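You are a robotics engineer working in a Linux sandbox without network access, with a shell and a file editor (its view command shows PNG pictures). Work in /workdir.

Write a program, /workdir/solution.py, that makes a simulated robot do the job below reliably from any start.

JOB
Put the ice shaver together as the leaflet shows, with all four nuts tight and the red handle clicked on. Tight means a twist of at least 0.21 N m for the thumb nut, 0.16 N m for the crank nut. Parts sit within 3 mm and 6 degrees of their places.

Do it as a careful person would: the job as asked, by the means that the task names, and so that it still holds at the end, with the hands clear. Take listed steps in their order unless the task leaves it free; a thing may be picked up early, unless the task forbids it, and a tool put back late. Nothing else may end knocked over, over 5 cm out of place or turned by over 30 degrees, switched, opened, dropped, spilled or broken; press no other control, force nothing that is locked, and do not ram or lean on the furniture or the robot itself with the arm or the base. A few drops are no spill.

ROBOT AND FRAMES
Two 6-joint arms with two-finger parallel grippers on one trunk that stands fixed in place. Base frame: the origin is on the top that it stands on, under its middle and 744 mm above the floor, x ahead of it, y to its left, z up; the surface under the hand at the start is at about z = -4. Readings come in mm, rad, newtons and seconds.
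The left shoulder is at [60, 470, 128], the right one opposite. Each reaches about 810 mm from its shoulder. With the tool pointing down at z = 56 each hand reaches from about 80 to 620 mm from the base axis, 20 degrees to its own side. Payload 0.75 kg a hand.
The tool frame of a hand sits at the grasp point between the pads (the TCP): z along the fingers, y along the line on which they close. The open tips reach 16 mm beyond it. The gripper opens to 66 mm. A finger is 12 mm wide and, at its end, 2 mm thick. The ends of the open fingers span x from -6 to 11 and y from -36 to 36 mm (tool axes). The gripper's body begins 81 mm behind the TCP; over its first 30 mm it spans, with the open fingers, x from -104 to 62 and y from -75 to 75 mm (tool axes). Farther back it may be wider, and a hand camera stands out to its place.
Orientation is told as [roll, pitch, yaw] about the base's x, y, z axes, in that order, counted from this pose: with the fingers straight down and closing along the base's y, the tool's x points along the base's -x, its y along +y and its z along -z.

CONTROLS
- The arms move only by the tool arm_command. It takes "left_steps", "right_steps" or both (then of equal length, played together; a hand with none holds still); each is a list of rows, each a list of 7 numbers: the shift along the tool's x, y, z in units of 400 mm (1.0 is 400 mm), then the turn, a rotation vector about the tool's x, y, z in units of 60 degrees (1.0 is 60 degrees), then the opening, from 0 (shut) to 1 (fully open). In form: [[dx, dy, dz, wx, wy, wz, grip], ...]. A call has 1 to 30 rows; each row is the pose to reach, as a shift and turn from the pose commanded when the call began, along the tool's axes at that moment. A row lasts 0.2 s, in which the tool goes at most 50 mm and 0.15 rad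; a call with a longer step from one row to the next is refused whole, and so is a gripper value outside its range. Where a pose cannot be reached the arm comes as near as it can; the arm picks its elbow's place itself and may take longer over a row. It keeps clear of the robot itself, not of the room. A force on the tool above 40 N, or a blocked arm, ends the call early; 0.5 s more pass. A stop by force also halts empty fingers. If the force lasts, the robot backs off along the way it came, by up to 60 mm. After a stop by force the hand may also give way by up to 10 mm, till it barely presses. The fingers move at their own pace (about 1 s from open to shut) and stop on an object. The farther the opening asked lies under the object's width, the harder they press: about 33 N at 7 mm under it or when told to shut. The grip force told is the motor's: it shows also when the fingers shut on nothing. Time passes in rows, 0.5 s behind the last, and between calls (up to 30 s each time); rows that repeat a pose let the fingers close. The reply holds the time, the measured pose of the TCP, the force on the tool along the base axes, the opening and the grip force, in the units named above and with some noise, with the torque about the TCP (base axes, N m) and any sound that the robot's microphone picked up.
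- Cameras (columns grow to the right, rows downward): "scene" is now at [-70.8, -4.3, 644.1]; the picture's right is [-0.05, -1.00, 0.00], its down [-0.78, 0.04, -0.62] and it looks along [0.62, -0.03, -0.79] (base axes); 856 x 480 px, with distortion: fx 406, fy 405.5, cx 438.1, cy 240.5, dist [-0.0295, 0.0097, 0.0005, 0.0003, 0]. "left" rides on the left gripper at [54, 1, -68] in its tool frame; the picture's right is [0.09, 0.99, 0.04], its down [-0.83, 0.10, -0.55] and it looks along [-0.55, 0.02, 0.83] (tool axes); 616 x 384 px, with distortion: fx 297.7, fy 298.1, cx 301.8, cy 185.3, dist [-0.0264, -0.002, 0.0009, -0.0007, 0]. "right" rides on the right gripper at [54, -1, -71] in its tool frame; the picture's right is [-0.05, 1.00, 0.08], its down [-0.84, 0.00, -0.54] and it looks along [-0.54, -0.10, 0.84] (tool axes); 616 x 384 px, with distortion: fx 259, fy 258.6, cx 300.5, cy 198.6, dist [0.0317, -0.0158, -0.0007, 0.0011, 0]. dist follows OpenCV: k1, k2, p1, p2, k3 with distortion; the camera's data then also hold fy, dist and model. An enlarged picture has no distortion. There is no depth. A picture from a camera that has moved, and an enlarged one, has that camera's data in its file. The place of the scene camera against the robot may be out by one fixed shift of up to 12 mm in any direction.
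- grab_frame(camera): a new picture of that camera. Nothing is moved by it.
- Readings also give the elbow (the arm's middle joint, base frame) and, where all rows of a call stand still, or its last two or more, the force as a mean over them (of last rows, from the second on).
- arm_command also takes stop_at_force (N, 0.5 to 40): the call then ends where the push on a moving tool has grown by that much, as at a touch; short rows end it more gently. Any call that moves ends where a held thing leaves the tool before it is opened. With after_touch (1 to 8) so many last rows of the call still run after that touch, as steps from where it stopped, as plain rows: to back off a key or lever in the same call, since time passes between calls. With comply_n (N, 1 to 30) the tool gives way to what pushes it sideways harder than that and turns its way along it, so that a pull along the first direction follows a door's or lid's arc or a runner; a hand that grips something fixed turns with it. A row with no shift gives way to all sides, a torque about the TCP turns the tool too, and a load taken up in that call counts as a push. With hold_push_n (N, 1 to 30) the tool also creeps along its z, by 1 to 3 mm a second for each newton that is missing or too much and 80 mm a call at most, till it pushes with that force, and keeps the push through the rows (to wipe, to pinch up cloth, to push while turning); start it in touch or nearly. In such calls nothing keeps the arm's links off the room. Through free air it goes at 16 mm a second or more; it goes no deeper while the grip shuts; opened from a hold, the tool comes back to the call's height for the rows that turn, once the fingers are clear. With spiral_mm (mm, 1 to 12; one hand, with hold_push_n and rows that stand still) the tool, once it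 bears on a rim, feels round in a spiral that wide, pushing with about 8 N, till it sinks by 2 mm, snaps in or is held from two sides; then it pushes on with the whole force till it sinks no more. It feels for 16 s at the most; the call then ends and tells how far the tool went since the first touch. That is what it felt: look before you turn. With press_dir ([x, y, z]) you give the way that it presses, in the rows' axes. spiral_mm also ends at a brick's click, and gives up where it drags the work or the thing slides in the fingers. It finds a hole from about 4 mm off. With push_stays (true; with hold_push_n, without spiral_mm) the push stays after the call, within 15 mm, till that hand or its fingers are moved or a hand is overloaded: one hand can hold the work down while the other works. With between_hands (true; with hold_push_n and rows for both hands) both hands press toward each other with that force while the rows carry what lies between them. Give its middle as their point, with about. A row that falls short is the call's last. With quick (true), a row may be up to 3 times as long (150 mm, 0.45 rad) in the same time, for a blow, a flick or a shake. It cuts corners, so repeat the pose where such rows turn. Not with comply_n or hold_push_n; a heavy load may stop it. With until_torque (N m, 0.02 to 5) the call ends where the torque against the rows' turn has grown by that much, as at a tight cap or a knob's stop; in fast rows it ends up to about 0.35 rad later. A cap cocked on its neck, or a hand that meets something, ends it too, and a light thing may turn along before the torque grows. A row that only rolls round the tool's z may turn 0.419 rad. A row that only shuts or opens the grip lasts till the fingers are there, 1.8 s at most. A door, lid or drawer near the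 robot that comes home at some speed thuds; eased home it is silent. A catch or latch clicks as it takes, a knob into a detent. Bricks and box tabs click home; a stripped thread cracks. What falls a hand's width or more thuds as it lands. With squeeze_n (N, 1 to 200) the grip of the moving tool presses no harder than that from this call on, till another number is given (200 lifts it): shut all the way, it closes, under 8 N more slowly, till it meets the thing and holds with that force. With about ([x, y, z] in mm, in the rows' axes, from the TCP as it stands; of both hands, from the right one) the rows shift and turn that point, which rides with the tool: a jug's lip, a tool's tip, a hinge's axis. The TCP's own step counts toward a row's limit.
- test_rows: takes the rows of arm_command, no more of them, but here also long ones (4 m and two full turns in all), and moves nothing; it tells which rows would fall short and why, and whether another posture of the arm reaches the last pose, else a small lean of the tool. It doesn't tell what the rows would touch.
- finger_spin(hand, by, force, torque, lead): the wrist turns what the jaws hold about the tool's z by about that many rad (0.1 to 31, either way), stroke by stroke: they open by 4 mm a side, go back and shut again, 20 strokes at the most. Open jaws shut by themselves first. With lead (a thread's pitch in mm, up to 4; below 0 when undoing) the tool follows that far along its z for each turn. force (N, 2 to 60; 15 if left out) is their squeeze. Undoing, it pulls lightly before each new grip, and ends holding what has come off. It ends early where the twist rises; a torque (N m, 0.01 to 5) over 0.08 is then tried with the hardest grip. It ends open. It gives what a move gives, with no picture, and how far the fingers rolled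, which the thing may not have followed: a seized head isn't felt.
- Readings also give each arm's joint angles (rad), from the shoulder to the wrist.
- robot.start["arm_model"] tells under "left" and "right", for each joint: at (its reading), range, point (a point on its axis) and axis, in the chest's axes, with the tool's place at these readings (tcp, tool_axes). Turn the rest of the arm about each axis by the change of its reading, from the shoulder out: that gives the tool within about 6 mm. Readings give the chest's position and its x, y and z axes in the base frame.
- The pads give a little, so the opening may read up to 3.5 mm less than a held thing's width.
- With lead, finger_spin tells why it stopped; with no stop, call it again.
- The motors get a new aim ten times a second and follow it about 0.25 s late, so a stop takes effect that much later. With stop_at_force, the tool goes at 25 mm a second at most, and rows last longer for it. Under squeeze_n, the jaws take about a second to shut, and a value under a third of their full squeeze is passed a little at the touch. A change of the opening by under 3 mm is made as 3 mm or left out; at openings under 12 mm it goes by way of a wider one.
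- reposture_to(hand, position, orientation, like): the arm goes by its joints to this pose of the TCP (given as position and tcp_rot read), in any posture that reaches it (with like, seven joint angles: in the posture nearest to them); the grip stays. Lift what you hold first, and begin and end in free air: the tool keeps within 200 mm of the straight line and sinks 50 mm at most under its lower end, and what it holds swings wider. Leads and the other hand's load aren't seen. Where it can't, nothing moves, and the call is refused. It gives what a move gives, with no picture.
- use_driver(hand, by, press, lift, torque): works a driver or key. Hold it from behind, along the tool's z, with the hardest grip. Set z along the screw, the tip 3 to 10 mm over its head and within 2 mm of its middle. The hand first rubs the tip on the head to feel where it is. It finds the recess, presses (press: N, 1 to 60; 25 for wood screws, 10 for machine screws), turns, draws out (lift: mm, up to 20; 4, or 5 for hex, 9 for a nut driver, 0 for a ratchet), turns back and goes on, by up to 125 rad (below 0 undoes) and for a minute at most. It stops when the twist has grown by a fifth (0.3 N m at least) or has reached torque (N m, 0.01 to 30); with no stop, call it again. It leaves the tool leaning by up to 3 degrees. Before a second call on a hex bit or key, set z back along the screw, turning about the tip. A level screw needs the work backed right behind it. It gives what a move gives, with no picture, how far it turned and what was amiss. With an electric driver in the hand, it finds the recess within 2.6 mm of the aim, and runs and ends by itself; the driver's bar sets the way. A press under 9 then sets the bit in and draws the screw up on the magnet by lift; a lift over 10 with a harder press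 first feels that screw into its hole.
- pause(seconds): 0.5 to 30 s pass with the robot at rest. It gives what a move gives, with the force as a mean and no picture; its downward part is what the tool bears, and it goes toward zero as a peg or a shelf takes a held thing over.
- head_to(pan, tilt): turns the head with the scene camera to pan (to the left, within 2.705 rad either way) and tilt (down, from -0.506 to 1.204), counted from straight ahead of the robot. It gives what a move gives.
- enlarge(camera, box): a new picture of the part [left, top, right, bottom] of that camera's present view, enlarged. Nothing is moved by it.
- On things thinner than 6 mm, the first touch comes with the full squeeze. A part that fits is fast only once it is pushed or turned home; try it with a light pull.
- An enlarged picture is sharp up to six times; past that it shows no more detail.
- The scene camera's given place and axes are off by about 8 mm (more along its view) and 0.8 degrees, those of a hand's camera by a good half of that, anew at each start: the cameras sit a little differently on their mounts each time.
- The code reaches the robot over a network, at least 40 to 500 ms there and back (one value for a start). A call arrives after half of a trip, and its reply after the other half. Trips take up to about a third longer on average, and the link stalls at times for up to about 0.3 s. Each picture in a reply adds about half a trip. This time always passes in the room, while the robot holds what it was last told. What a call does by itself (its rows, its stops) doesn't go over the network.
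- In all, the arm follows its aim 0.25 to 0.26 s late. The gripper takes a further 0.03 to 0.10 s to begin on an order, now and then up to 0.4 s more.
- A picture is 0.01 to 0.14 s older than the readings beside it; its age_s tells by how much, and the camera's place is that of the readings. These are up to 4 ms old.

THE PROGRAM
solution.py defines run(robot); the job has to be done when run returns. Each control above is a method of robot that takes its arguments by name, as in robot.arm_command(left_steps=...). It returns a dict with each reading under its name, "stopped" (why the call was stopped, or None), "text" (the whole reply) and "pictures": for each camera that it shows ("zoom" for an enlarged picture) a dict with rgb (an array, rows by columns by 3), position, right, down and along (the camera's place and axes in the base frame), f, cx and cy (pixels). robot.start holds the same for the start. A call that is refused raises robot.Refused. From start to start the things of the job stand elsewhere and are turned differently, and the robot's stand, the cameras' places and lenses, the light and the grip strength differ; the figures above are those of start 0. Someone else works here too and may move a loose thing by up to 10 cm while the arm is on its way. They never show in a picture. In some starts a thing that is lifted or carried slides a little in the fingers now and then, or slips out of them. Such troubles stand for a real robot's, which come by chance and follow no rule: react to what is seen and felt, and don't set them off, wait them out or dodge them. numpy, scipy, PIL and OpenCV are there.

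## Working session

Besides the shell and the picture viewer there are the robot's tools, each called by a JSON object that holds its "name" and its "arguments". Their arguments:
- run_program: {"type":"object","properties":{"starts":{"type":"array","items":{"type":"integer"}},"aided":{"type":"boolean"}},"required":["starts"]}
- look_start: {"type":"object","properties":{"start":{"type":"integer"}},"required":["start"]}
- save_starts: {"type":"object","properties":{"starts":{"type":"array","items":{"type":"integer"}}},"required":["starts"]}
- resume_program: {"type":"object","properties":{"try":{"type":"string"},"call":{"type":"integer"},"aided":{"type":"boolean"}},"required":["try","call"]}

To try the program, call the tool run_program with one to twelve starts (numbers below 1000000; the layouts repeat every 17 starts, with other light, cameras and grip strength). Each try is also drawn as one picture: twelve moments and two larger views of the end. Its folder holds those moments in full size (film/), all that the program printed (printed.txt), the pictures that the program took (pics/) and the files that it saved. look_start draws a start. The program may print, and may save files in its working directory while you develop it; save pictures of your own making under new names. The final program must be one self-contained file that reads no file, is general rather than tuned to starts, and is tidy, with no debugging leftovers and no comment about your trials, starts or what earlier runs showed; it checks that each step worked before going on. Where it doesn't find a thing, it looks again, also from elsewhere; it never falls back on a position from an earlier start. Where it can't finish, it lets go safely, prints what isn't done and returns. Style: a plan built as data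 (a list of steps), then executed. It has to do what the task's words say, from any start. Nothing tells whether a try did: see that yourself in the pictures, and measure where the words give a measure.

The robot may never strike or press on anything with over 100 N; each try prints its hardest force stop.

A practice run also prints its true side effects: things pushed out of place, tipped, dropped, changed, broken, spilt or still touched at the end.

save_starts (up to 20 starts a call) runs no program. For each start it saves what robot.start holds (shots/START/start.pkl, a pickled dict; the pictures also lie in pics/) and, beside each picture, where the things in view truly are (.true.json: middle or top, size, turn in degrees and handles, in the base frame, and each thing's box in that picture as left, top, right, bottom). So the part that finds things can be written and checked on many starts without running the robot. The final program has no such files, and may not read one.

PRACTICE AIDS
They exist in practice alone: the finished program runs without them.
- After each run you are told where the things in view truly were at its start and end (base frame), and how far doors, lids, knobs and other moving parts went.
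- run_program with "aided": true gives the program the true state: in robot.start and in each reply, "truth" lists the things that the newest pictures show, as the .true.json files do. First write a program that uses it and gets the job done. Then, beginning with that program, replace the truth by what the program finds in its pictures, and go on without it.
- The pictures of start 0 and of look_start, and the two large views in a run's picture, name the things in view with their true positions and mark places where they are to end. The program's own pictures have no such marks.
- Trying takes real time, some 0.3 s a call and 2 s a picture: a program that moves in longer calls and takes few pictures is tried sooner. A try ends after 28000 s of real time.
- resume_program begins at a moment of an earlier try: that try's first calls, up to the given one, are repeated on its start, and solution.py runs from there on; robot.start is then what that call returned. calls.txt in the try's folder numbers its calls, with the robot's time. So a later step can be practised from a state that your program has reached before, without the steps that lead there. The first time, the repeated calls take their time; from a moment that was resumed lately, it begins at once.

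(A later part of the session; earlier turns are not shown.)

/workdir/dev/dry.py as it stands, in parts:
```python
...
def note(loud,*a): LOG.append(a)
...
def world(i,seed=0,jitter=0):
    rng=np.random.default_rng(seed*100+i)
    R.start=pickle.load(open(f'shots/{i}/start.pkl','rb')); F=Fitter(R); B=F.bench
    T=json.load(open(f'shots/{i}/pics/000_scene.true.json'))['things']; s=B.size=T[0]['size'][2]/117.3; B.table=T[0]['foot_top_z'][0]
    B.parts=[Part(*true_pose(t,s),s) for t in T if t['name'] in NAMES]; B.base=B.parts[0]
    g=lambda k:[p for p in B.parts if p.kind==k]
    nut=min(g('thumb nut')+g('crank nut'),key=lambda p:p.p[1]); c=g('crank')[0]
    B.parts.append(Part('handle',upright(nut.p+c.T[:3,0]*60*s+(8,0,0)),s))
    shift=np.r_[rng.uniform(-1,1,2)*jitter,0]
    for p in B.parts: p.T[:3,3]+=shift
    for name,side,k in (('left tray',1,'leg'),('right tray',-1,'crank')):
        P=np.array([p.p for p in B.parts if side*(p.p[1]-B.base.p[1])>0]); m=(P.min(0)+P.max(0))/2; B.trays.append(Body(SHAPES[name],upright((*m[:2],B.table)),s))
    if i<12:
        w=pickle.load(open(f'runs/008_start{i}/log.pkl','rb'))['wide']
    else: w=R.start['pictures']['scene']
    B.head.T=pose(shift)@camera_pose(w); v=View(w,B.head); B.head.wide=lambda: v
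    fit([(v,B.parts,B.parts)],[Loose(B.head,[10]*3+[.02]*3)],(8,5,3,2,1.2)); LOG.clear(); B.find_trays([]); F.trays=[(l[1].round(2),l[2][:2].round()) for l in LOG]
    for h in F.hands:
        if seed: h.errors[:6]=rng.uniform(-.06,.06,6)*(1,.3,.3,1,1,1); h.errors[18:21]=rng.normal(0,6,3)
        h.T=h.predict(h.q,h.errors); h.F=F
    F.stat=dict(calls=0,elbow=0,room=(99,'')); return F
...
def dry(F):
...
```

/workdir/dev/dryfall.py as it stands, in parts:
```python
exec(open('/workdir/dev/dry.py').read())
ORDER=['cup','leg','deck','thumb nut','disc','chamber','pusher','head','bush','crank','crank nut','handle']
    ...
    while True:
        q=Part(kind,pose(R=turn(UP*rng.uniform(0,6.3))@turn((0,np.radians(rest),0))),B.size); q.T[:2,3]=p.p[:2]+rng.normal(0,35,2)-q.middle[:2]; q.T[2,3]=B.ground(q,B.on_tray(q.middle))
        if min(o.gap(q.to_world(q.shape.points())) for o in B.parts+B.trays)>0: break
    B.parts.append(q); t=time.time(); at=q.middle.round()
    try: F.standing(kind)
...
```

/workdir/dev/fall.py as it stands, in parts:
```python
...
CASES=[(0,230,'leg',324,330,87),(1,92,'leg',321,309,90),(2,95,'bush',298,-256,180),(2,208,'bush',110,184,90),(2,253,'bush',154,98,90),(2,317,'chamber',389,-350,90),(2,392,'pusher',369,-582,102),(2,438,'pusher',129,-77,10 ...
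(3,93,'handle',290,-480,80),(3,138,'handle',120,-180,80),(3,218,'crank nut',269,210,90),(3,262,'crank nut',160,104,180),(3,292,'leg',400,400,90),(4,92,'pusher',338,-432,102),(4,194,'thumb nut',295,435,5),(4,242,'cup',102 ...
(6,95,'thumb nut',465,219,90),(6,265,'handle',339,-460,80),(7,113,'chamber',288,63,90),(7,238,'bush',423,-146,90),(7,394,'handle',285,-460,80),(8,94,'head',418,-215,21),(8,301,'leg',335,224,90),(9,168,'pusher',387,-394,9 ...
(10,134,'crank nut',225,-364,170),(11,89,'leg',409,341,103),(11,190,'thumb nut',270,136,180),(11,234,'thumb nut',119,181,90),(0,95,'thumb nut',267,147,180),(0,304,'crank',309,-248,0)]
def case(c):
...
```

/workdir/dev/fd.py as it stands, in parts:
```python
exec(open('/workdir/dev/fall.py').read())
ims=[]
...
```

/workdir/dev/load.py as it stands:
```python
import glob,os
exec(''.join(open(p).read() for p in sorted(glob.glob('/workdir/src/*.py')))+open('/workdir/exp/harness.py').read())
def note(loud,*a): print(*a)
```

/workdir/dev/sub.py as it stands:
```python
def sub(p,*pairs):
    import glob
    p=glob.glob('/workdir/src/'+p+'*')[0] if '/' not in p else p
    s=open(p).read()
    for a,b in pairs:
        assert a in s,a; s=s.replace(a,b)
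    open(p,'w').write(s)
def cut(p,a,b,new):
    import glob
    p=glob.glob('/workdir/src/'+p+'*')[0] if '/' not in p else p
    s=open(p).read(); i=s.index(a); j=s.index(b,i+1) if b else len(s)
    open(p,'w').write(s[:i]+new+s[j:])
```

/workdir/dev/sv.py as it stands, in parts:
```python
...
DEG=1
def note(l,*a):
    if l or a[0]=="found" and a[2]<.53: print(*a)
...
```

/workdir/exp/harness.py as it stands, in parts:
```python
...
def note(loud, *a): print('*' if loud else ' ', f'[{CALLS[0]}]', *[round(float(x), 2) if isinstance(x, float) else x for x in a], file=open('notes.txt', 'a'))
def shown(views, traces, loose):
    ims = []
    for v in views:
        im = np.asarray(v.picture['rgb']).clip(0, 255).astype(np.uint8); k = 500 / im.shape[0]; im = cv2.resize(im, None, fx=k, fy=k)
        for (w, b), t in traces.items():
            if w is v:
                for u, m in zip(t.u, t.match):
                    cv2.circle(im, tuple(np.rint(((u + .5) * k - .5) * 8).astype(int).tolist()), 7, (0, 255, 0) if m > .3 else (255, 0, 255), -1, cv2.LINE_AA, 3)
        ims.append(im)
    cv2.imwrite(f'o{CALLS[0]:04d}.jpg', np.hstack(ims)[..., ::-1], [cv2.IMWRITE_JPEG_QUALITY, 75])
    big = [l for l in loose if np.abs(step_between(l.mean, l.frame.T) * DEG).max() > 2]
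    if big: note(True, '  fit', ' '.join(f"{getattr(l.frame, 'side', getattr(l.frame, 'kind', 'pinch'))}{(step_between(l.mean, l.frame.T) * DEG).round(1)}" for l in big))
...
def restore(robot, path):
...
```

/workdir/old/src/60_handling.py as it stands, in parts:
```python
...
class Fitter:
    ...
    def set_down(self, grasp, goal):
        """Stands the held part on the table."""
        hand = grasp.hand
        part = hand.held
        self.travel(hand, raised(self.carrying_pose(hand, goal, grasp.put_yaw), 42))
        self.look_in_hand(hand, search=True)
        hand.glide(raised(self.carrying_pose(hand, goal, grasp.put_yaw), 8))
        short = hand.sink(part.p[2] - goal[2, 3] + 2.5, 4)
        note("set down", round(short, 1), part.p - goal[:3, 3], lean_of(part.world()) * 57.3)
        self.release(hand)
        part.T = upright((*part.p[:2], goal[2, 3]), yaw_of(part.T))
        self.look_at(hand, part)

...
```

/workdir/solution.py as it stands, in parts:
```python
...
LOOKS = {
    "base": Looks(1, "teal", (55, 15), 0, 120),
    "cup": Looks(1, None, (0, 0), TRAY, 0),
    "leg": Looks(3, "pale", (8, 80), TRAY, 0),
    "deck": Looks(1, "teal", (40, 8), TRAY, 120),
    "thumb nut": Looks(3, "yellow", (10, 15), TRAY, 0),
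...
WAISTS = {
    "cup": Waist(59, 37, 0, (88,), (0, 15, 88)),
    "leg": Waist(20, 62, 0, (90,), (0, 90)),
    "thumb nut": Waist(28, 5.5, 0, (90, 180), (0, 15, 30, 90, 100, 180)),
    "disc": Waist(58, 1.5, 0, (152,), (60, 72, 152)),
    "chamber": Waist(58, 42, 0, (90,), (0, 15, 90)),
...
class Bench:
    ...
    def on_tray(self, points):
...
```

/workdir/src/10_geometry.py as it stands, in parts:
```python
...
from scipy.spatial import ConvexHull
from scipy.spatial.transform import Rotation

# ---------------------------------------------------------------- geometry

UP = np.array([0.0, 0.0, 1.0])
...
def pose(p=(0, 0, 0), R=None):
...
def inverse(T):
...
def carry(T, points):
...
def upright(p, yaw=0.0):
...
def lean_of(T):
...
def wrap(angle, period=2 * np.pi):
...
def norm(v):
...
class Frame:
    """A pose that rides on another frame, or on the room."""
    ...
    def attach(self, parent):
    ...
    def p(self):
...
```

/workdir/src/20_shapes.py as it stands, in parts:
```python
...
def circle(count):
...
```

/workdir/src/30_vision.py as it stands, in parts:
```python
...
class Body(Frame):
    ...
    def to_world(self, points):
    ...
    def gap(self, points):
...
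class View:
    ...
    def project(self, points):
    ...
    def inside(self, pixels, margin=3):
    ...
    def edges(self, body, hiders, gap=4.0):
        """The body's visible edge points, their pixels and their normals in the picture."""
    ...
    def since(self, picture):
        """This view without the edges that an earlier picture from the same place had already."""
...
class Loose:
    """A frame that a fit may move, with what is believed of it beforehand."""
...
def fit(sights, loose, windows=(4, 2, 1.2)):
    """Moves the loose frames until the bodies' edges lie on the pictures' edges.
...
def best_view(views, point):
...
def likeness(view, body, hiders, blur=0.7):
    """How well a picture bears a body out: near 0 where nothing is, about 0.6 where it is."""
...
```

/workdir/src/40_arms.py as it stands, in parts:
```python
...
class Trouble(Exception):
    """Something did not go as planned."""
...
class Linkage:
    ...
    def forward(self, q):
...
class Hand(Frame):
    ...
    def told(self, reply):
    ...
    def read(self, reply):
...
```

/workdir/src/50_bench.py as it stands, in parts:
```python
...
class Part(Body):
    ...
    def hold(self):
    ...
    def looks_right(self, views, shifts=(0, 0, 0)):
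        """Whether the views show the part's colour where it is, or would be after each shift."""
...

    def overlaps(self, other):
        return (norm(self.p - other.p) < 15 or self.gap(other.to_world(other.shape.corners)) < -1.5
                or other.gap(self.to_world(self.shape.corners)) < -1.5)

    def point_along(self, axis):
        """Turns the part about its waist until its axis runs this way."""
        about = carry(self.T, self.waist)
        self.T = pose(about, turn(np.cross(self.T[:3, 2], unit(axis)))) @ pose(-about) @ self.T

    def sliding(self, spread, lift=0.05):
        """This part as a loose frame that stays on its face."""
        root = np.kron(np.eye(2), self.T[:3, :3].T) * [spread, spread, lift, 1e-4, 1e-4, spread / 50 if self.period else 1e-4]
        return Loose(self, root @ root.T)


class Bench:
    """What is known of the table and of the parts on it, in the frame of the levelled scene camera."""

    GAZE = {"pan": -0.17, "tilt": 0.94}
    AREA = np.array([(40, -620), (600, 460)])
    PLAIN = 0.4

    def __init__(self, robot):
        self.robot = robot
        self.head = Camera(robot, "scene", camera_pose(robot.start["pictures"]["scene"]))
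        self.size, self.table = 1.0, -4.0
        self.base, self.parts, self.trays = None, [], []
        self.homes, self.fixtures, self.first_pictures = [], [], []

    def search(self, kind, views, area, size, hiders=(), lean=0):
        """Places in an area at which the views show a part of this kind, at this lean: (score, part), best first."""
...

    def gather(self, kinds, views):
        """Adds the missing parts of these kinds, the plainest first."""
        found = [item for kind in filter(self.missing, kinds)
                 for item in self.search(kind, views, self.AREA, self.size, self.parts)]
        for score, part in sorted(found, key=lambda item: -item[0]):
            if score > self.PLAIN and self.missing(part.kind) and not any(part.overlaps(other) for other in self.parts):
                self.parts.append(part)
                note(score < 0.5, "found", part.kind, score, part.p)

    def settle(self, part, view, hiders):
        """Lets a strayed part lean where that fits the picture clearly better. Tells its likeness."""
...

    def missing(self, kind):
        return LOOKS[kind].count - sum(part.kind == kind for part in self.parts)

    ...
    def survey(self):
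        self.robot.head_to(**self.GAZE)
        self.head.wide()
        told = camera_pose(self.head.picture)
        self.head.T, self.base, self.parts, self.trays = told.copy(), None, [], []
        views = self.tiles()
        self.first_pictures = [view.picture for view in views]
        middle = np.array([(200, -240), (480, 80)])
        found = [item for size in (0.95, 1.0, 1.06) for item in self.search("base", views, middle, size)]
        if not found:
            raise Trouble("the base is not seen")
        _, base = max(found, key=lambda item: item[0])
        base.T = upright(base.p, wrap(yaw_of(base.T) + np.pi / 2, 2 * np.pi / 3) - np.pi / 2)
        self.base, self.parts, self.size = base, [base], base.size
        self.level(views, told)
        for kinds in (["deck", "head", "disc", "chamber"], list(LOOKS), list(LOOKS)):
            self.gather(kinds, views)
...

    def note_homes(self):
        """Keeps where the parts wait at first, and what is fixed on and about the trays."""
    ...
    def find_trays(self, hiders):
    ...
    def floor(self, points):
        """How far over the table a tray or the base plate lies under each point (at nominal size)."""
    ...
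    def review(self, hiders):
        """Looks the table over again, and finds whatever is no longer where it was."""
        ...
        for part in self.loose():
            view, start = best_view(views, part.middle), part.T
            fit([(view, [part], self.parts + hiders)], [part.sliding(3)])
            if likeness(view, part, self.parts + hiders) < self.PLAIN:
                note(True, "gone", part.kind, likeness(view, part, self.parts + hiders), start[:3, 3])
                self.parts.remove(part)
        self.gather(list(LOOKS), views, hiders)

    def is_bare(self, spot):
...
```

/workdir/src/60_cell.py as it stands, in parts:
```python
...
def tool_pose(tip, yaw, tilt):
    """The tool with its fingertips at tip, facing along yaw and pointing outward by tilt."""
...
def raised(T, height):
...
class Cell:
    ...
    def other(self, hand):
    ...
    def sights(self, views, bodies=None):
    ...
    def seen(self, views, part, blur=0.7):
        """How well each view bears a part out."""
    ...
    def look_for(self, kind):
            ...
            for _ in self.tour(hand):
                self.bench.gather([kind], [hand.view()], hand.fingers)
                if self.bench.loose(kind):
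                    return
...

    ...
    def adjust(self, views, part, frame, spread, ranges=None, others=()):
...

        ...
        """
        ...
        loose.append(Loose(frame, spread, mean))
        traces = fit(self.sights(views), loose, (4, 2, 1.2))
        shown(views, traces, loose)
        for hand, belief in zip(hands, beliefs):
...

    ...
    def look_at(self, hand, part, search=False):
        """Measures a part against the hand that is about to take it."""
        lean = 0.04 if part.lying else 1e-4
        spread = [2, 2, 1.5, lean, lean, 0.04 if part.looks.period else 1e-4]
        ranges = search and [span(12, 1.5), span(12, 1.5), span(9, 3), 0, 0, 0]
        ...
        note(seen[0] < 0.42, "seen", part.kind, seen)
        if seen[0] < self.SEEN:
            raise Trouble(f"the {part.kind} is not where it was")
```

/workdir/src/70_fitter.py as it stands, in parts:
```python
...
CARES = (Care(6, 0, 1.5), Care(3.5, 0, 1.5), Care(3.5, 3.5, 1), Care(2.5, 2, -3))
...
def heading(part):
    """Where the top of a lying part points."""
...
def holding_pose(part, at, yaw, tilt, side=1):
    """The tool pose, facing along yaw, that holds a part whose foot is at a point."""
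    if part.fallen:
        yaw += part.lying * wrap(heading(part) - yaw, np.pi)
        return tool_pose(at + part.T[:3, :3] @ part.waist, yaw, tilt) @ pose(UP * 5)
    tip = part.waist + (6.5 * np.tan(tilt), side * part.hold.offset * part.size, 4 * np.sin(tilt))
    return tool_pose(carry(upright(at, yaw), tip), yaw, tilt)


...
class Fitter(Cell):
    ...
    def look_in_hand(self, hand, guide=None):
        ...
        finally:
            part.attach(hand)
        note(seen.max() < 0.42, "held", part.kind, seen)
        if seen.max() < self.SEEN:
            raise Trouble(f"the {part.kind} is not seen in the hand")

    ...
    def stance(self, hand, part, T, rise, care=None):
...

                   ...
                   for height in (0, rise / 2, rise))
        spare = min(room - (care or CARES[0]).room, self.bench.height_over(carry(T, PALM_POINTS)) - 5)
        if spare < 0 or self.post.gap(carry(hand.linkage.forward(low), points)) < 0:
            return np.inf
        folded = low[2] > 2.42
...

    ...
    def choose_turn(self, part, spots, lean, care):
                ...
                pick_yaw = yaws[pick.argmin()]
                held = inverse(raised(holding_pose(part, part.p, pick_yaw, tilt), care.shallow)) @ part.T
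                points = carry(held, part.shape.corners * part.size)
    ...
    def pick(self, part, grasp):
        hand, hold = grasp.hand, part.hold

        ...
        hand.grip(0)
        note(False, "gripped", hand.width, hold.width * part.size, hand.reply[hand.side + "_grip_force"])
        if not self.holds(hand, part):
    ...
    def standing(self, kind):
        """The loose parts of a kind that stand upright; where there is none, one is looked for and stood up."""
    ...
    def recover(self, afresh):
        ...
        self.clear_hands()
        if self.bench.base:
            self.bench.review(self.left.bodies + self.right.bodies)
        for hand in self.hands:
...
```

```bash
cd /workdir; cat > /tmp/e3.py <<'E'
exec(open('/workdir/dev/sub.py').read())
cut('50','    def overlaps(','    def point_along(','''    def overlaps(self, other):
        depth = 7 if self.strayed else 1.5
        return (min(norm(self.p - other.p) - 15, norm(self.middle - other.middle) - 12) < 0
                or any(a.gap(b.to_world(b.shape.corners)) < -depth for a, b in ((self, other), (other, self))))

''')
cut('50','    def gather(','    def missing(','''    def admit(self, found, least):
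        """Adds those of the scored parts that are missing and have room, the best first."""
        for score, part in sorted(found, key=lambda item: -item[0]):
            if score > least and self.missing(part.kind) and not any(part.overlaps(other) for other in self.parts):
                self.parts.append(part)
                note(score < 0.5 or self.trays, "found", part.kind, score, part.p, round(lean_of(part.T) * 57.3), {round(lean_of(p.T) * 57.3): round(s, 2) for s, p in sorted(found, key=lambda item: item[0]) if p.kind == part.kind and norm(p.middle - part.middle) < 50})

    def gather(self, kinds, views):
        """Adds the missing parts of these kinds that are seen standing."""
        self.admit([item for kind in filter(self.missing, kinds)
                    for item in self.search(kind, views, self.AREA, self.size, self.parts)], self.PLAIN)

    def strays(self, kind, views, news, hiders):
        """Where a missing part may be, at its first place or where the pictures have changed: (evidence, part)."""
        searches = [(news, self.AREA, lean) for lean in (0, *(WAISTS[kind].rests if kind in WAISTS else ()))]
        searches += [(views, T[:2, 3] + [[-15], [15]], 0) for name, T in self.homes if name == kind]
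        for pictures, area, lean in searches:
            for _, part in self.search(kind, pictures, area, self.size, hiders, lean)[:6]:
                view = best_view(views, part.middle)
                part.settle(view, hiders)
                fresh = likeness(best_view(pictures, part.middle), part, hiders)
                if fresh > 0.3 and likeness(view, part, hiders) > self.FAINT and part.looks_right(views):
                    yield (fresh - 0.25) * len(view.edges(part, [part, *hiders], 3.0)[0]), part

''')
sub('50',('''    def sliding(self''','''    def settle(self, view, hiders):
        """Takes the part as strayed, and lets it lean if that fits the picture clearly better."""
        start, score, self.strayed = self.T, likeness(view, self, hiders), True
        pivot = Frame(pose(self.middle))
        self.attach(pivot)
        fit([(view, [self], [self, *hiders])], [Loose(pivot, [3, 3, 2, 0.15, 0.15, 0.1])], (4, 3, 2, 1.2))
        self.attach(None)
        if likeness(view, self, hiders) < score + 0.04:
            self.T = start

    def sliding(self'''),
('    PLAIN = 0.4\n','    PLAIN, FAINT = 0.4, 0.35\n'),
('''            if likeness(view, part, self.parts + hiders) < self.PLAIN:
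''','''            if part.strayed or likeness(view, part, self.parts + hiders) < self.PLAIN:
'''),
('''        self.gather(list(LOOKS), views, hiders)
''','''        kinds = list(filter(self.missing, LOOKS))
        if kinds:
            news = [view.since(picture) for view, picture in zip(views, self.first_pictures)]
            self.admit([item for kind in kinds for item in self.strays(kind, views, news, self.parts + hiders)], 5)
'''))
sub('60',('''                self.bench.gather([kind], [hand.view()], hand.fingers)
''','''                view = hand.view()
                found = self.bench.search(kind, [view], self.bench.AREA, self.bench.size, self.bench.parts + hand.fingers)
                self.bench.admit([(score, part) for score, part in found
                                  if view.inside(view.project(part.to_world(part.shape.corners))).all()], 0.48)
'''),
('''        lean = 0.04 if part.lying else 1e-4
''','''        lean = 0.08 if part.strayed else 1e-4
'''),
('''        if seen[0] < self.SEEN:
            raise Trouble(f"the {part.kind} is not where it was")
''','''        if seen[0] < self.SEEN:
            raise Trouble(f"the {part.kind} is not where it was")
        if abs(part.T[2, 2]) > 0.997:
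            part.point_along(UP * part.T[2, 2])
'''))
sub('70',('''    if part.fallen:
        yaw += part.lying * wrap(heading(part) - yaw, np.pi)
        return tool_pose(at + part.T[:3, :3] @ part.waist, yaw, tilt) @ pose(UP * 5)
    tip = part.waist + (6.5 * np.tan(tilt), side * part.hold.offset * part.size, 4 * np.sin(tilt))
    return tool_pose(carry(upright(at, yaw), tip), yaw, tilt)
''','''    waist = at + part.T[:3, :3] @ part.waist
    if part.fallen:
        return tool_pose(waist, yaw + part.lying * wrap(heading(part) - yaw, np.pi), tilt) @ pose(UP * 5)
    tip = (6.5 * np.tan(tilt), side * part.hold.offset * part.size, 4 * np.sin(tilt))
    return tool_pose(carry(upright(waist, yaw), tip), yaw, tilt)


def gripped(part, T, side=1):
    """How a part sits in the tool, once the fingers have closed on it at the pose T."""
    part = copy(part)
    part.T = inverse(T) @ part.T
    if part.strayed:
        part.point_along(part.T[:3, 2] * (1, 0, 1))
    part.T[1, 3] = -side * part.hold.offset * part.size
    return part.T
'''),
('''        if spare < 0 or self.post.gap(carry(hand.linkage.forward(low), points)) < 0:
''','''        if (spare < 0 or self.post.gap(carry(hand.linkage.forward(low), points)) < 0
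                or any(body.gap(carry(T, points)) < min(least, 0.5) for body in self.bench.fixtures)):
'''),
('''        spare = min(room - (care or CARES[0]).room,''','''        least = (care or CARES[0]).room
        spare = min(room - least,'''),
('held = inverse(raised(holding_pose(part, part.p, pick_yaw, tilt), care.shallow)) @ part.T','held = gripped(part, raised(holding_pose(part, part.p, pick_yaw, tilt), care.shallow))'),
('''        part.attach(hand)
        part.T[1, 3] = -grasp.side * hold.offset * part.size
''','''        part.T, part.parent = gripped(part, hand.T, grasp.side), hand
'''),
('hand, hold = grasp.hand, part.hold','hand = grasp.hand'),('hold.width * part.size, hand.reply','part.hold.width * part.size, hand.reply'),
('''        if self.bench.base:
            self.bench.review''','''        if self.bench.homes:
            self.bench.review'''))
sub('50',('self.head.T, self.base, self.parts, self.trays = told.copy(), None, [], []','self.head.T, self.base, self.parts, self.trays, self.homes = told.copy(), None, [], [], []'))
sub('/workdir/dev/dryfall.py',('B.on_tray(q.middle)','B.floor(q.middle)'),('    B.parts.append(q); t=','    q.strayed=True; B.parts.append(q); t='))
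sub('/workdir/dev/dry.py',('B.find_trays([]);','B.find_trays([]); B.note_homes();'))
E
python3 /tmp/e3.py; sed -n 60,80p dev/dry.py; grep -n "floor\|height_over" src/*
```

```text
        try: st.action(F,*st.arguments)
        except Trouble as t:
            F.out.append(f"<<{st.name}: {t} {[f.name for f in traceback.extract_tb(t.__traceback__)][2:]}>>"); F.pinch=None
            for h in F.hands: h.held=None; h.send([h.joints_for(pose(h.linkage.shoulder+(240,0,140),DOWN))])
            F.watcher=None
            if st.action is Fitter.mount and st.arguments[0] not in F.mounted:
                pl=st.arguments[0]; p=sorted([p for p in F.bench.parts if p.kind==pl.kind and p.parent is not F.bench.base],key=lambda p:p.parent is None)[0]; p.parent=None; p.T=F.seat(pl); p.attach(F.bench.base); F.mounted[pl]=p
        F.out+=['s%.0f/%.0f'%(a[1][0],a[1][1]-a[1][2]) for a in LOG if a[0]=='stroke']
if __name__=='__main__' and sys.argv[0].endswith('dry.py'):
    seed,jit=int(sys.argv[1]),float(sys.argv[2])
    for i in map(int,sys.argv[3:]):
        t=time.time(); F=world(i,seed,jit); dry(F); print(i,*(F.out if not seed else [o for o in F.out if '<<' in o]),*F.stat.values(),*([np.r_[t[0].max(),t[1]] for t in F.trays] if seed==1 else []),flush=True)
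src/30_vision.py:86:            floor = 3 * np.median(power) + 2 + 0.5 * cv2.GaussianBlur(power, (0, 0), 2.5)
src/30_vision.py:87:            self.field = np.float16(np.dstack([xx - yy, 2 * xy]) / (power + floor)[..., None])
src/50_bench.py:111:            part.T[:3, 3] += ray * (self.ground(part, self.floor(part.middle) if self.trays else TRAY) - part.p[2]) / ray[2]
src/50_bench.py:222:    def floor(self, points):
src/50_bench.py:227:    def ground(self, part, floor):
src/50_bench.py:228:        """The height of a part's foot when it rests on such a floor."""
src/50_bench.py:229:        if floor == TRAY and not part.fallen:
src/50_bench.py:231:        return self.table + floor * part.size + part.overhang(part.T)
src/50_bench.py:233:    def height_over(self, points):
src/50_bench.py:234:        """How far the lowest of the points is over the floor under it."""
src/50_bench.py:235:        return (points[:, 2] - self.table - self.size * self.floor(points)).min()
src/60_cell.py:83:                min(self.clearance(hand, points, T), self.bench.height_over(carry(T, points))) for T in poses)
src/70_fitter.py:116:        spare = min(room - least, self.bench.height_over(carry(T, PALM_POINTS)) - 5)
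```

```bash
cd /workdir; python3 - <<'E'
exec(open('/workdir/dev/sub.py').read())
sub('70',('part.T, part.parent = gripped(part, hand.T, grasp.side), hand','part.T, part.parent, part.strayed = gripped(part, hand.T, grasp.side), hand, False'))
E
cat > dev/fc.py <<'E'
exec(open('/workdir/dev/fall.py').read())
cv2.setNumThreads(1)
def note(*a): pass
for n in map(int,sys.argv[1:]):
    t=time.time(); c=CASES[n]; F,vs,at=case(c); B=F.bench; k=c[2]
    S=sorted(int(p.split('state')[-1][:-4]) for p in glob.glob(f'/workdir/runs/053_start{c[0]}/state*.pkl'))
    B.homes=restore(None,f'/workdir/runs/053_start{c[0]}/state{S[0]}.pkl').bench.homes
    B.tiles=lambda: vs; B.find_trays=lambda h: 0; B.review(F.left.bodies+F.right.bodies)
    new=[p for p in B.parts if p.strayed]
    print(n,k,c[5],[(p.kind,round(lean_of(p.T)*57.3),round(norm((p.middle-at)[:2]))) for p in new],[k for k in LOOKS if B.missing(k)],round(time.time()-t),'s',resource.getrusage(0).ru_maxrss//1000,flush=True)
    v=best_view(vs,at); u=v.project(at); im=cv2.resize(cv2.getRectSubPix(v.picture['rgb'],(200,200),tuple(u)),(300,300),interpolation=cv2.INTER_CUBIC)
    for p in new:
        for q in v.edges(p,[p],3.)[1]: cv2.circle(im,tuple(((q-u)*1.5+150).astype(int).tolist()),1,(255,0,255),-1)
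    cv2.imwrite(f'/tmp/case{n:02d}.png',im[...,::-1]); B.tiles=None; del vs,F,B,v
E
(python3 dev/fc.py $(seq 0 2 29) > /tmp/a.txt 2>&1 &  python3 dev/fc.py $(seq 1 2 29) > /tmp/b.txt 2>&1; wait); sort -n /tmp/a.txt /tmp/b.txt; python3 -c "
import cv2,numpy as np
I=[cv2.imread(f'/tmp/case{n:02d}.png') for n in range(30)]
cv2.imwrite('/workdir/dev/a.jpg',np.vstack([np.hstack(I[i:i+6]) for i in range(0,30,6)]))"
```

```text
0 leg 87 [('leg', 93, 8)] ['thumb nut'] 30 s 257
1 leg 90 [('leg', 90, 0)] [] 17 s 248
2 bush 180 [('bush', 180, 1)] [] 7 s 257
3 bush 90 [('bush', 90, 12)] [] 7 s 258
4 bush 90 [('bush', 90, 3)] [] 7 s 260
5 chamber 90 [('chamber', 90, 2), ('bush', 90, 506)] [] 26 s 258
6 pusher 102 [('pusher', 102, 7), ('bush', 90, 713)] [] 24 s 267
7 pusher 102 [('bush', 90, 175), ('pusher', 102, 6)] [] 24 s 266
8 handle 80 [('handle', 88, 19)] [] 4 s 267
9 handle 80 [('handle', 80, 9)] [] 4 s 266
10 crank nut 90 [('crank nut', 90, 2)] [] 21 s 281
11 crank nut 180 [('crank nut', 180, 3)] [] 21 s 279
12 leg 90 [('leg', 90, 27)] [] 17 s 281
13 pusher 102 [('pusher', 102, 2)] [] 16 s 279
14 thumb nut 5 [('thumb nut', 0, 2)] [] 17 s 281
15 cup 180 [('cup', 180, 1)] [] 30 s 279
16 thumb nut 90 [('crank nut', 0, 215)] ['thumb nut'] 29 s 281
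17 handle 80 [('handle', 88, 10), ('thumb nut', 10, 536)] [] 18 s 279
18 chamber 90 [('chamber', 90, 1)] [] 19 s 281
19 bush 90 [('bush', 90, 0), ('chamber', 90, 250)] [] 29 s 279
20 handle 80 [('bush', 90, 343), ('chamber', 90, 524), ('handle', 75, 32)] [] 38 s 281
21 head 21 [('head', 3, 3)] [] 20 s 279
22 leg 90 [('leg', 90, 1), ('head', 3, 445)] [] 28 s 281
23 pusher 97 [('pusher', 98, 4)] [] 12 s 279
24 crank nut 170 [('crank nut', 171, 0)] [] 17 s 281
25 leg 103 [('leg', 78, 6)] [] 8 s 279
26 thumb nut 180 [('leg', 78, 254), ('thumb nut', 180, 2)] [] 26 s 281
27 thumb nut 90 [('leg', 78, 337), ('thumb nut', 90, 2)] [] 22 s 279
28 thumb nut 180 [] ['thumb nut'] 19 s 281
29 crank 0 [('crank', 0, 5)] ['thumb nut'] 32 s 279
```

View /workdir/dev/a.jpg

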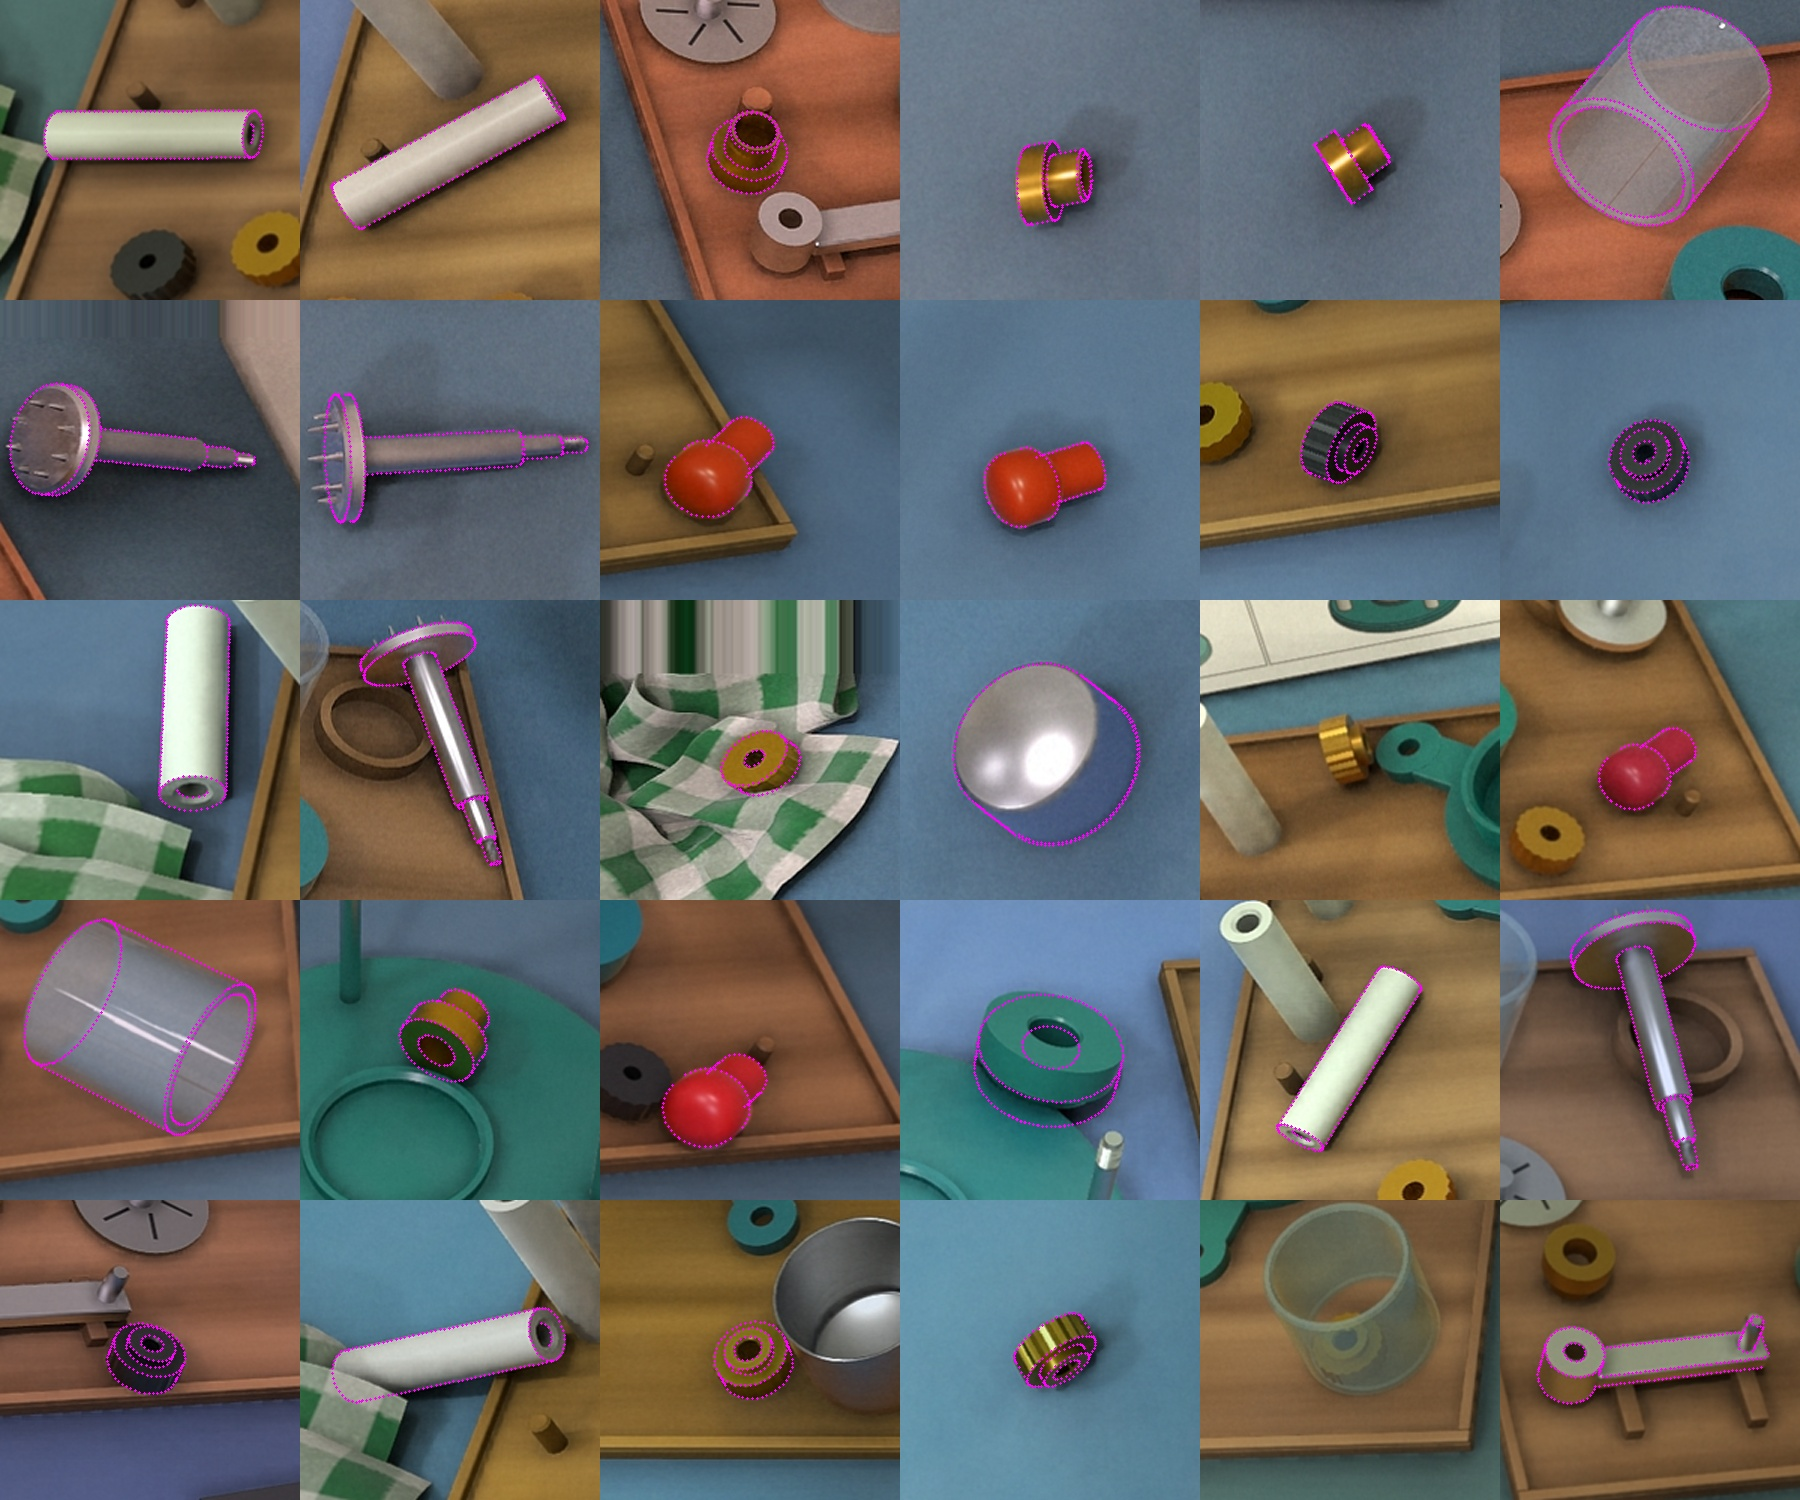

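```bash
cd /workdir; sed -i 's/^def note(l,\*a):/def note(l,*a):/' dev/sv.py; (timeout 570 python3 dev/dry.py 0 0 0 2 4 6 8 10 12 14 16 > /tmp/a.txt 2>&1 &  timeout 570 python3 dev/dry.py 0 0 1 3 5 7 9 11 13 15 > /tmp/b.txt 2>&1; wait); sort -n /tmp/a.txt /tmp/b.txt | cut -c1-400
```

```text
0 cu:R0 le:L0 le:R20 le:L10 le:L0 le:R0 de:L20 tn:L30 s6/149 tn:L10 s6/149 tn:R0 s0/286 di:R10 ch:R30 pu:R20 he:R20 bu:R20 cr:R20 cn:L30 ha:R20 s12/126 488 31 (np.float64(2.0), 'put the crank nut onto left fetch/pick/pick') 0.08
1 cu:R20 le:L0 le:R20 le:L20 le:L0 le:R0 de:L30 tn:L30 s0/286 tn:R10 s0/286 tn:L30 s0/286 di:R0 ch:R10 pu:R20 he:R20 bu:R20 cr:R20 cn:L0 cn:R20 ha:R20 s6/138 479 31 (np.float64(3.2), 'put thumb nut 3 onto i left fetch/pick/pick') 0.1
2 cu:R20 le:L0 le:R10 le:L20 le:L0 le:R0 de:R40 tn:L0 tn:R0 s0/286 tn:L10 s0/286 tn:L0 tn:R0 s0/286 di:R0 ch:R0 pu:R10 he:R10 bu:R10 cr:R10 cn:R10 ha:R10 s0/286 455 37 (np.float64(3.8), 'tighten thumb nut 1 right <module>/dry') 0.08
3 cu:R20 le:L0 le:R20 le:L20 le:L0 le:R0 de:L30 tn:L0 tn:R20 s12/103 tn:L10 s0/286 tn:R0 s0/286 di:R10 ch:R10 pu:R20 he:R20 bu:R20 cr:R20 cn:L0 cn:R20 ha:R20 s12/103 526 30 (np.float64(3.5), 'tighten thumb nut 1 right <module>/dry') 0.08
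4 cu:R30 le:L0 le:R10 le:L10 le:L20 de:L20 tn:L30 s0/286 tn:L0 s6/172 tn:R0 s0/286 di:R0 ch:R10 pu:R20 he:R20 bu:R20 cr:R20 cn:L30 ha:R20 s6/183 428 32 (np.float64(3.2), 'put thumb nut 2 onto i left fetch/pick/pick') 0.08
5 cu:R20 le:L0 le:R0 le:L20 le:L0 le:R0 de:R40 tn:L0 tn:R0 s0/286 tn:L10 s0/286 tn:L30 s0/286 di:R0 ch:R0 pu:R0 he:R0 bu:R0 cr:R0 cn:R0 ha:R10 s0/286 453 32 (np.float64(3.4), 'tighten thumb nut 1 right <module>/dry') 0.06
6 cu:R10 le:L0 le:R10 le:L20 le:L0 le:R0 de:R40 tn:L0 tn:R10 s0/286 tn:L20 s0/286 tn:R0 s0/286 di:R0 ch:R0 pu:R10 he:R10 bu:R10 cr:R10 cn:L0 cn:R10 ha:R0 s0/286 458 31 (np.float64(3.5), 'tighten thumb nut 1 right <module>/dry') 0.09
7 cu:R0 le:L0 le:R20 le:L0 le:R10 le:L0 le:R0 de:R40 tn:L0 tn:R10 s0/286 tn:L20 s0/286 tn:L0 tn:R0 s0/286 di:R0 ch:R10 pu:R20 he:R10 bu:R20 cr:R20 cn:R10 ha:R10 s0/286 484 34 (np.float64(3.9), 'tighten thumb nut 1 right <module>/dry') 0.08
8 cu:R0 le:L0 le:R0 le:L20 le:L0 le:R0 de:R30 tn:L0 tn:R0 s0/286 tn:L20 s0/286 tn:R0 s0/286 di:R0 ch:R0 pu:R0 he:R0 bu:R0 cr:R0 cn:L0 cn:R0 ha:R0 s0/286 456 30 (np.float64(3.5), 'tighten thumb nut 1 right <module>/dry') 0.08
9 cu:R20 le:L0 le:R10 le:L20 le:L0 le:R0 de:R40 tn:L0 tn:R0 s0/286 tn:L10 s0/286 tn:R0 s0/286 di:R0 ch:R0 pu:R10 he:R10 bu:R10 cr:R10 cn:L0 cn:R10 ha:R20 s0/286 454 31 (np.float64(3.5), 'tighten thumb nut 1 right <module>/dry') 0.08
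10 cu:R20 le:L0 le:R0 le:L20 le:L0 le:R0 de:R40 tn:R30 s0/286 tn:L10 s0/286 tn:L30 s0/286 di:R0 ch:R0 pu:R0 he:R0 bu:R0 cr:R0 cn:R0 ha:R10 s0/286 438 30 (np.float64(3.4), 'tighten thumb nut 1 right <module>/dry') 0.03
11 cu:R20 le:L0 le:R10 le:L20 le:L0 le:R0 de:R40 tn:R30 s0/286 tn:L10 s0/286 tn:R0 s0/286 di:R0 ch:R0 pu:R10 he:R10 bu:R10 cr:R10 cn:L0 cn:R10 ha:R10 s0/286 442 32 (np.float64(3.8), 'tighten thumb nut 1 right <module>/dry') 0.02
12 cu:R10 le:L0 le:R20 le:L20 le:L0 le:R0 de:R40 tn:R30 s0/286 tn:L20 s0/286 tn:R0 s0/286 di:R0 ch:R0 pu:R10 he:R10 bu:R10 cr:R10 cn:L0 cn:R10 ha:R10 s0/286 448 31 (np.float64(3.4), 'put thumb nut 2 onto i left fetch/pick/pick') 0.09
13 cu:R30 le:L0 le:R20 le:L20 le:L0 le:R0 de:L30 tn:L30 s6/160 tn:L10 s0/286 tn:L30 s0/286 di:R0 ch:R10 pu:R20 he:R20 bu:R20 cr:R20 cn:R10 ha:R10 s6/172 465 38 (np.float64(0.1), 'tighten the crank nut right <module>/dry/screw_crank_nut') 0.04
14 cu:R10 le:L0 le:R20 le:L20 le:L0 le:R0 de:R40 tn:R30 s0/286 tn:L30 s0/286 tn:L0 tn:R0 s0/286 di:R0 ch:R0 pu:R10 he:R10 bu:R10 cr:R10 cn:R10 ha:R10 s0/286 447 33 (np.float64(3.7), 'tighten thumb nut 1 right <module>/dry') 0.08
15 cu:R0 le:L0 le:R0 le:L20 le:L0 le:R0 de:R30 tn:L0 tn:R0 s0/286 tn:L20 s0/286 tn:L0 tn:R0 s0/286 di:R0 ch:R10 pu:R0 he:R0 bu:R0 cr:R0 cn:R0 ha:R0 s0/286 467 38 (np.float64(3.6), 'tighten thumb nut 1 right <module>/dry') 0.08
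16 cu:R20 le:L0 le:R20 le:L20 le:L0 le:R0 de:L40 tn:L0 tn:R10 s0/286 tn:L20 s6/172 tn:R0 s0/286 di:R0 ch:R10 pu:R20 he:R20 bu:R20 cr:R20 cn:R30 ha:R20 s6/115 483 28 (np.float64(3.6), 'tighten thumb nut 1 right <module>/dry') 0.08
```

```bash
cd /workdir; cat > dev/final.py <<'E'
import ast,glob,re,sys,collections
src=''.join(open(p).read() for p in sorted(glob.glob('/workdir/src/*.py')))
src='\n'.join(l for l in src.split('\n') if not re.match(r'\s*(note|shown|keep)\(',l))
src=re.sub(r'\n+(# -{20,})',r'\n\n\n\1',src).replace('import Rotation\n\n\n','import Rotation\n\n').rstrip('\n')+'\n'
tree=ast.parse(src); out=sys.argv[1] if len(sys.argv)>1 else '/tmp/final.py'; open(out,'w').write(src)
words=collections.Counter(re.findall(r'\w+',re.sub(r'""".*?"""|#[^\n]*','',src,flags=re.S)))
for n in ast.walk(tree):
    if isinstance(n,(ast.FunctionDef,ast.ClassDef)) and words[n.name]<2: print('unused def',n.name)
    if isinstance(n,ast.alias) and words[(n.asname or n.name)]<2: print('unused import',n.name)
    if isinstance(n,ast.FunctionDef):
        names=[x for x in ast.walk(n) if isinstance(x,ast.Name)]; loads={x.id for x in names if isinstance(x.ctx,ast.Load)}
        for v in ({x.id for x in names}|{a.arg for a in n.args.args})-loads-{'_'}: print('unused local',n.name,v)
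loads={x.attr for x in ast.walk(tree) if isinstance(x,ast.Attribute) and isinstance(x.ctx,ast.Load)}|{x.id for x in ast.walk(tree) if isinstance(x,ast.Name) and isinstance(x.ctx,ast.Load)}
for x in ast.walk(tree):
    k=x.attr if isinstance(x,ast.Attribute) else x.id if isinstance(x,ast.Name) else x.name if isinstance(x,ast.FunctionDef) else None
    if k and k not in loads and k!='_': print('never read',k)
g={}; exec(src,g); import builtins
for f in ast.walk(tree):
    pass
bound={x.id for x in ast.walk(tree) if isinstance(x,ast.Name) and not isinstance(x.ctx,ast.Load)}|{a.arg for a in ast.walk(tree) if isinstance(a,ast.arg)}|{x.name for x in ast.walk(tree) if isinstance(x,(ast.FunctionDef,ast.ExceptHandler))}
print('undefined',{x.id for x in ast.walk(tree) if isinstance(x,ast.Name)}-bound-set(g)-set(dir(builtins)))
L=src.split('\n'); print(len(L),'lines; long:',[(i+1,len(l)) for i,l in enumerate(L) if len(l)>125])
E
python3 dev/final.py; (timeout 500 python3 dev/dryfall.py 5 > /tmp/a.txt 2>&1 & timeout 500 python3 dev/sv.py 0 3 7 10 > /tmp/b.txt 2>&1; wait); cut -c1-250 /tmp/a.txt /tmp/b.txt
```

```text
unused local review start
unused local within_reach self
unused local find_camera self
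unused local adjust traces
unused local holds self
unused local work_down self
unused local twist self
undefined set()
2275 lines; long: [(808, 129), (1078, 126), (1384, 128), (1433, 129), (1988, 127), (1996, 126)]
11 cup 88 [259. 100.  36.] cu:R25>15 9.0 0.03 3
13 cup 180 [311. 182.  31.] cu:L50>88 cu:L-45>0 13.1 0.04 12
3 leg 90 [427. 322.  16.] le:L30>0 10.9 0.04 2
11 thumb nut 90 [308. 293.  20.] tn:L-45>0 3.9 0.26 3
3 thumb nut 180 [305. 259.  14.] tn:L50>90 tn:L25>30 7.1 0.03 12
1 disc 152 [ 299. -368.   19.] di:R-20>72 5.2 0.29 4
5 chamber 90 [ 388. -350.   32.] ch:R-25>0 2.8 0.09 3
7 pusher 102 [ 409. -476.   18.] pu:R-25>0!! 10.5 0.03 2
11 head 90 [ 304. -379.   36.] he:R-45>0 7.7 0.1 3
1 head 180 [ 395. -236.   19.] he:R50>90 he:R-25>20 7.6 0.03 12
2 bush 90 [ 278. -311.   18.] bu:R-30>12 4.9 0.21 3
13 bush 180 [ 334. -271.   16.] bu:R-40>90 bu:R50>0 10.5 0.03 11
8 crank nut 90 [212. 226.   8.] cn:L-35>15 2.1 0.07 5
14 crank nut 180 [ 256. -420.   16.] cn:R-40>90 cn:R50>0 3.0 0.03 9
0 handle 80 [ 254. -414.   16.] ha:R15>80 ha:R-35>0 2.8 0.04 4
found leg 0.46482172067250693 [450.01 327.11   0.86] 0 {0: np.float64(0.46)}
0 17 0.965 35 245
found leg 0.5137476478315026 [470.1  335.21   3.81] 0 {0: np.float64(0.73)}
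3 17 1.1 39 263
7 17 1.079 36 277
10 17 0.925 25 296
```

```bash
cd /workdir; python3 - <<'E'
exec(open('/workdir/dev/sub.py').read())
sub('50',('view, start = best_view(views, part.middle), part.T\n','view = best_view(views, part.middle)\n'),('self.parts + hiders), start[:3, 3])','self.parts + hiders), part.p)'))
sub('60',('        traces = fit(self.sights(views), loose, (4, 2, 1.2))\n        shown(views, traces, loose)','        fit(self.sights(views), loose, (4, 2, 1.2))\n        shown(views, loose)'))
sub('/workdir/exp/harness.py',('def shown(views, traces, loose):\n    ims = []','''_fit, LAST = fit, [None]
def fit(*a):
    r = _fit(*a); LAST[0] = [(id(w), t.u, t.match) for (w, b), t in r.items()]; return r
def shown(views, loose):
    ims = []'''),('''        for (w, b), t in traces.items():
            if w is v:
                for u, m in zip(t.u, t.match):''','''        for w, us, ms in LAST[0]:
            if w == id(v):
                for u, m in zip(us, ms):'''))
E
python3 dev/final.py; awk 'length>125{print FILENAME":"FNR": "$0}' /tmp/final.py; grep -h STATE runs/052_start18/notes.txt | cut -c1-100 | sed -n '1p;5p;12p;$p'
```

```text
unused local within_reach self
unused local find_camera self
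unused local holds self
unused local work_down self
unused local twist self
undefined set()
2275 lines; long: [(808, 129), (1078, 126), (1384, 128), (1433, 129), (1988, 127), (1996, 126)]
/tmp/final.py:808:         return pose(reply[self.side + "_position"], Rotation.from_euler("xyz", reply[self.side + "_tcp_rot"]).as_matrix() @ DOWN)
/tmp/final.py:1078:         root = np.kron(np.eye(2), self.T[:3, :3].T) * [spread, spread, lift, 1e-4, 1e-4, spread / 50 if self.period else 1e-4]
/tmp/final.py:1384:             if hand.linkage.allows(hand.joints_for(raised(goal, 60))) and self.clearance(hand, gripper_points(OPEN), goal) > 35:
/tmp/final.py:1433:         for target, back, height, aside, tilt in ((tray, 60, 200, -0.5, 0), (tray, 30, 160, 0.6, 0), (tray, 130, 160, -0.2, 0.2),
/tmp/final.py:1988:             if len(run) > least and hand.linkage.allows(hand.joints_for(raised(holding_pose(part, at, run.mean(), tilt), 35))):
/tmp/final.py:1996:         hand.follow([hand.bearing(hand.joints_for(T), FINGERTIP, push) for T in [start] * 2 * (push > 0) + poses], quick=True)
  [60] === STATE find the parts t 109.2 cpu 39 MB 295
  [305] === STATE put leg 3 over its rod t 416.6 cpu 64 MB 295
  [935] === STATE tighten thumb nut 3 t 1247.8 cpu 127 MB 295
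  [2041] === STATE take the hands clear and look the shaver over t 2635.2 cpu 247 MB 295
```

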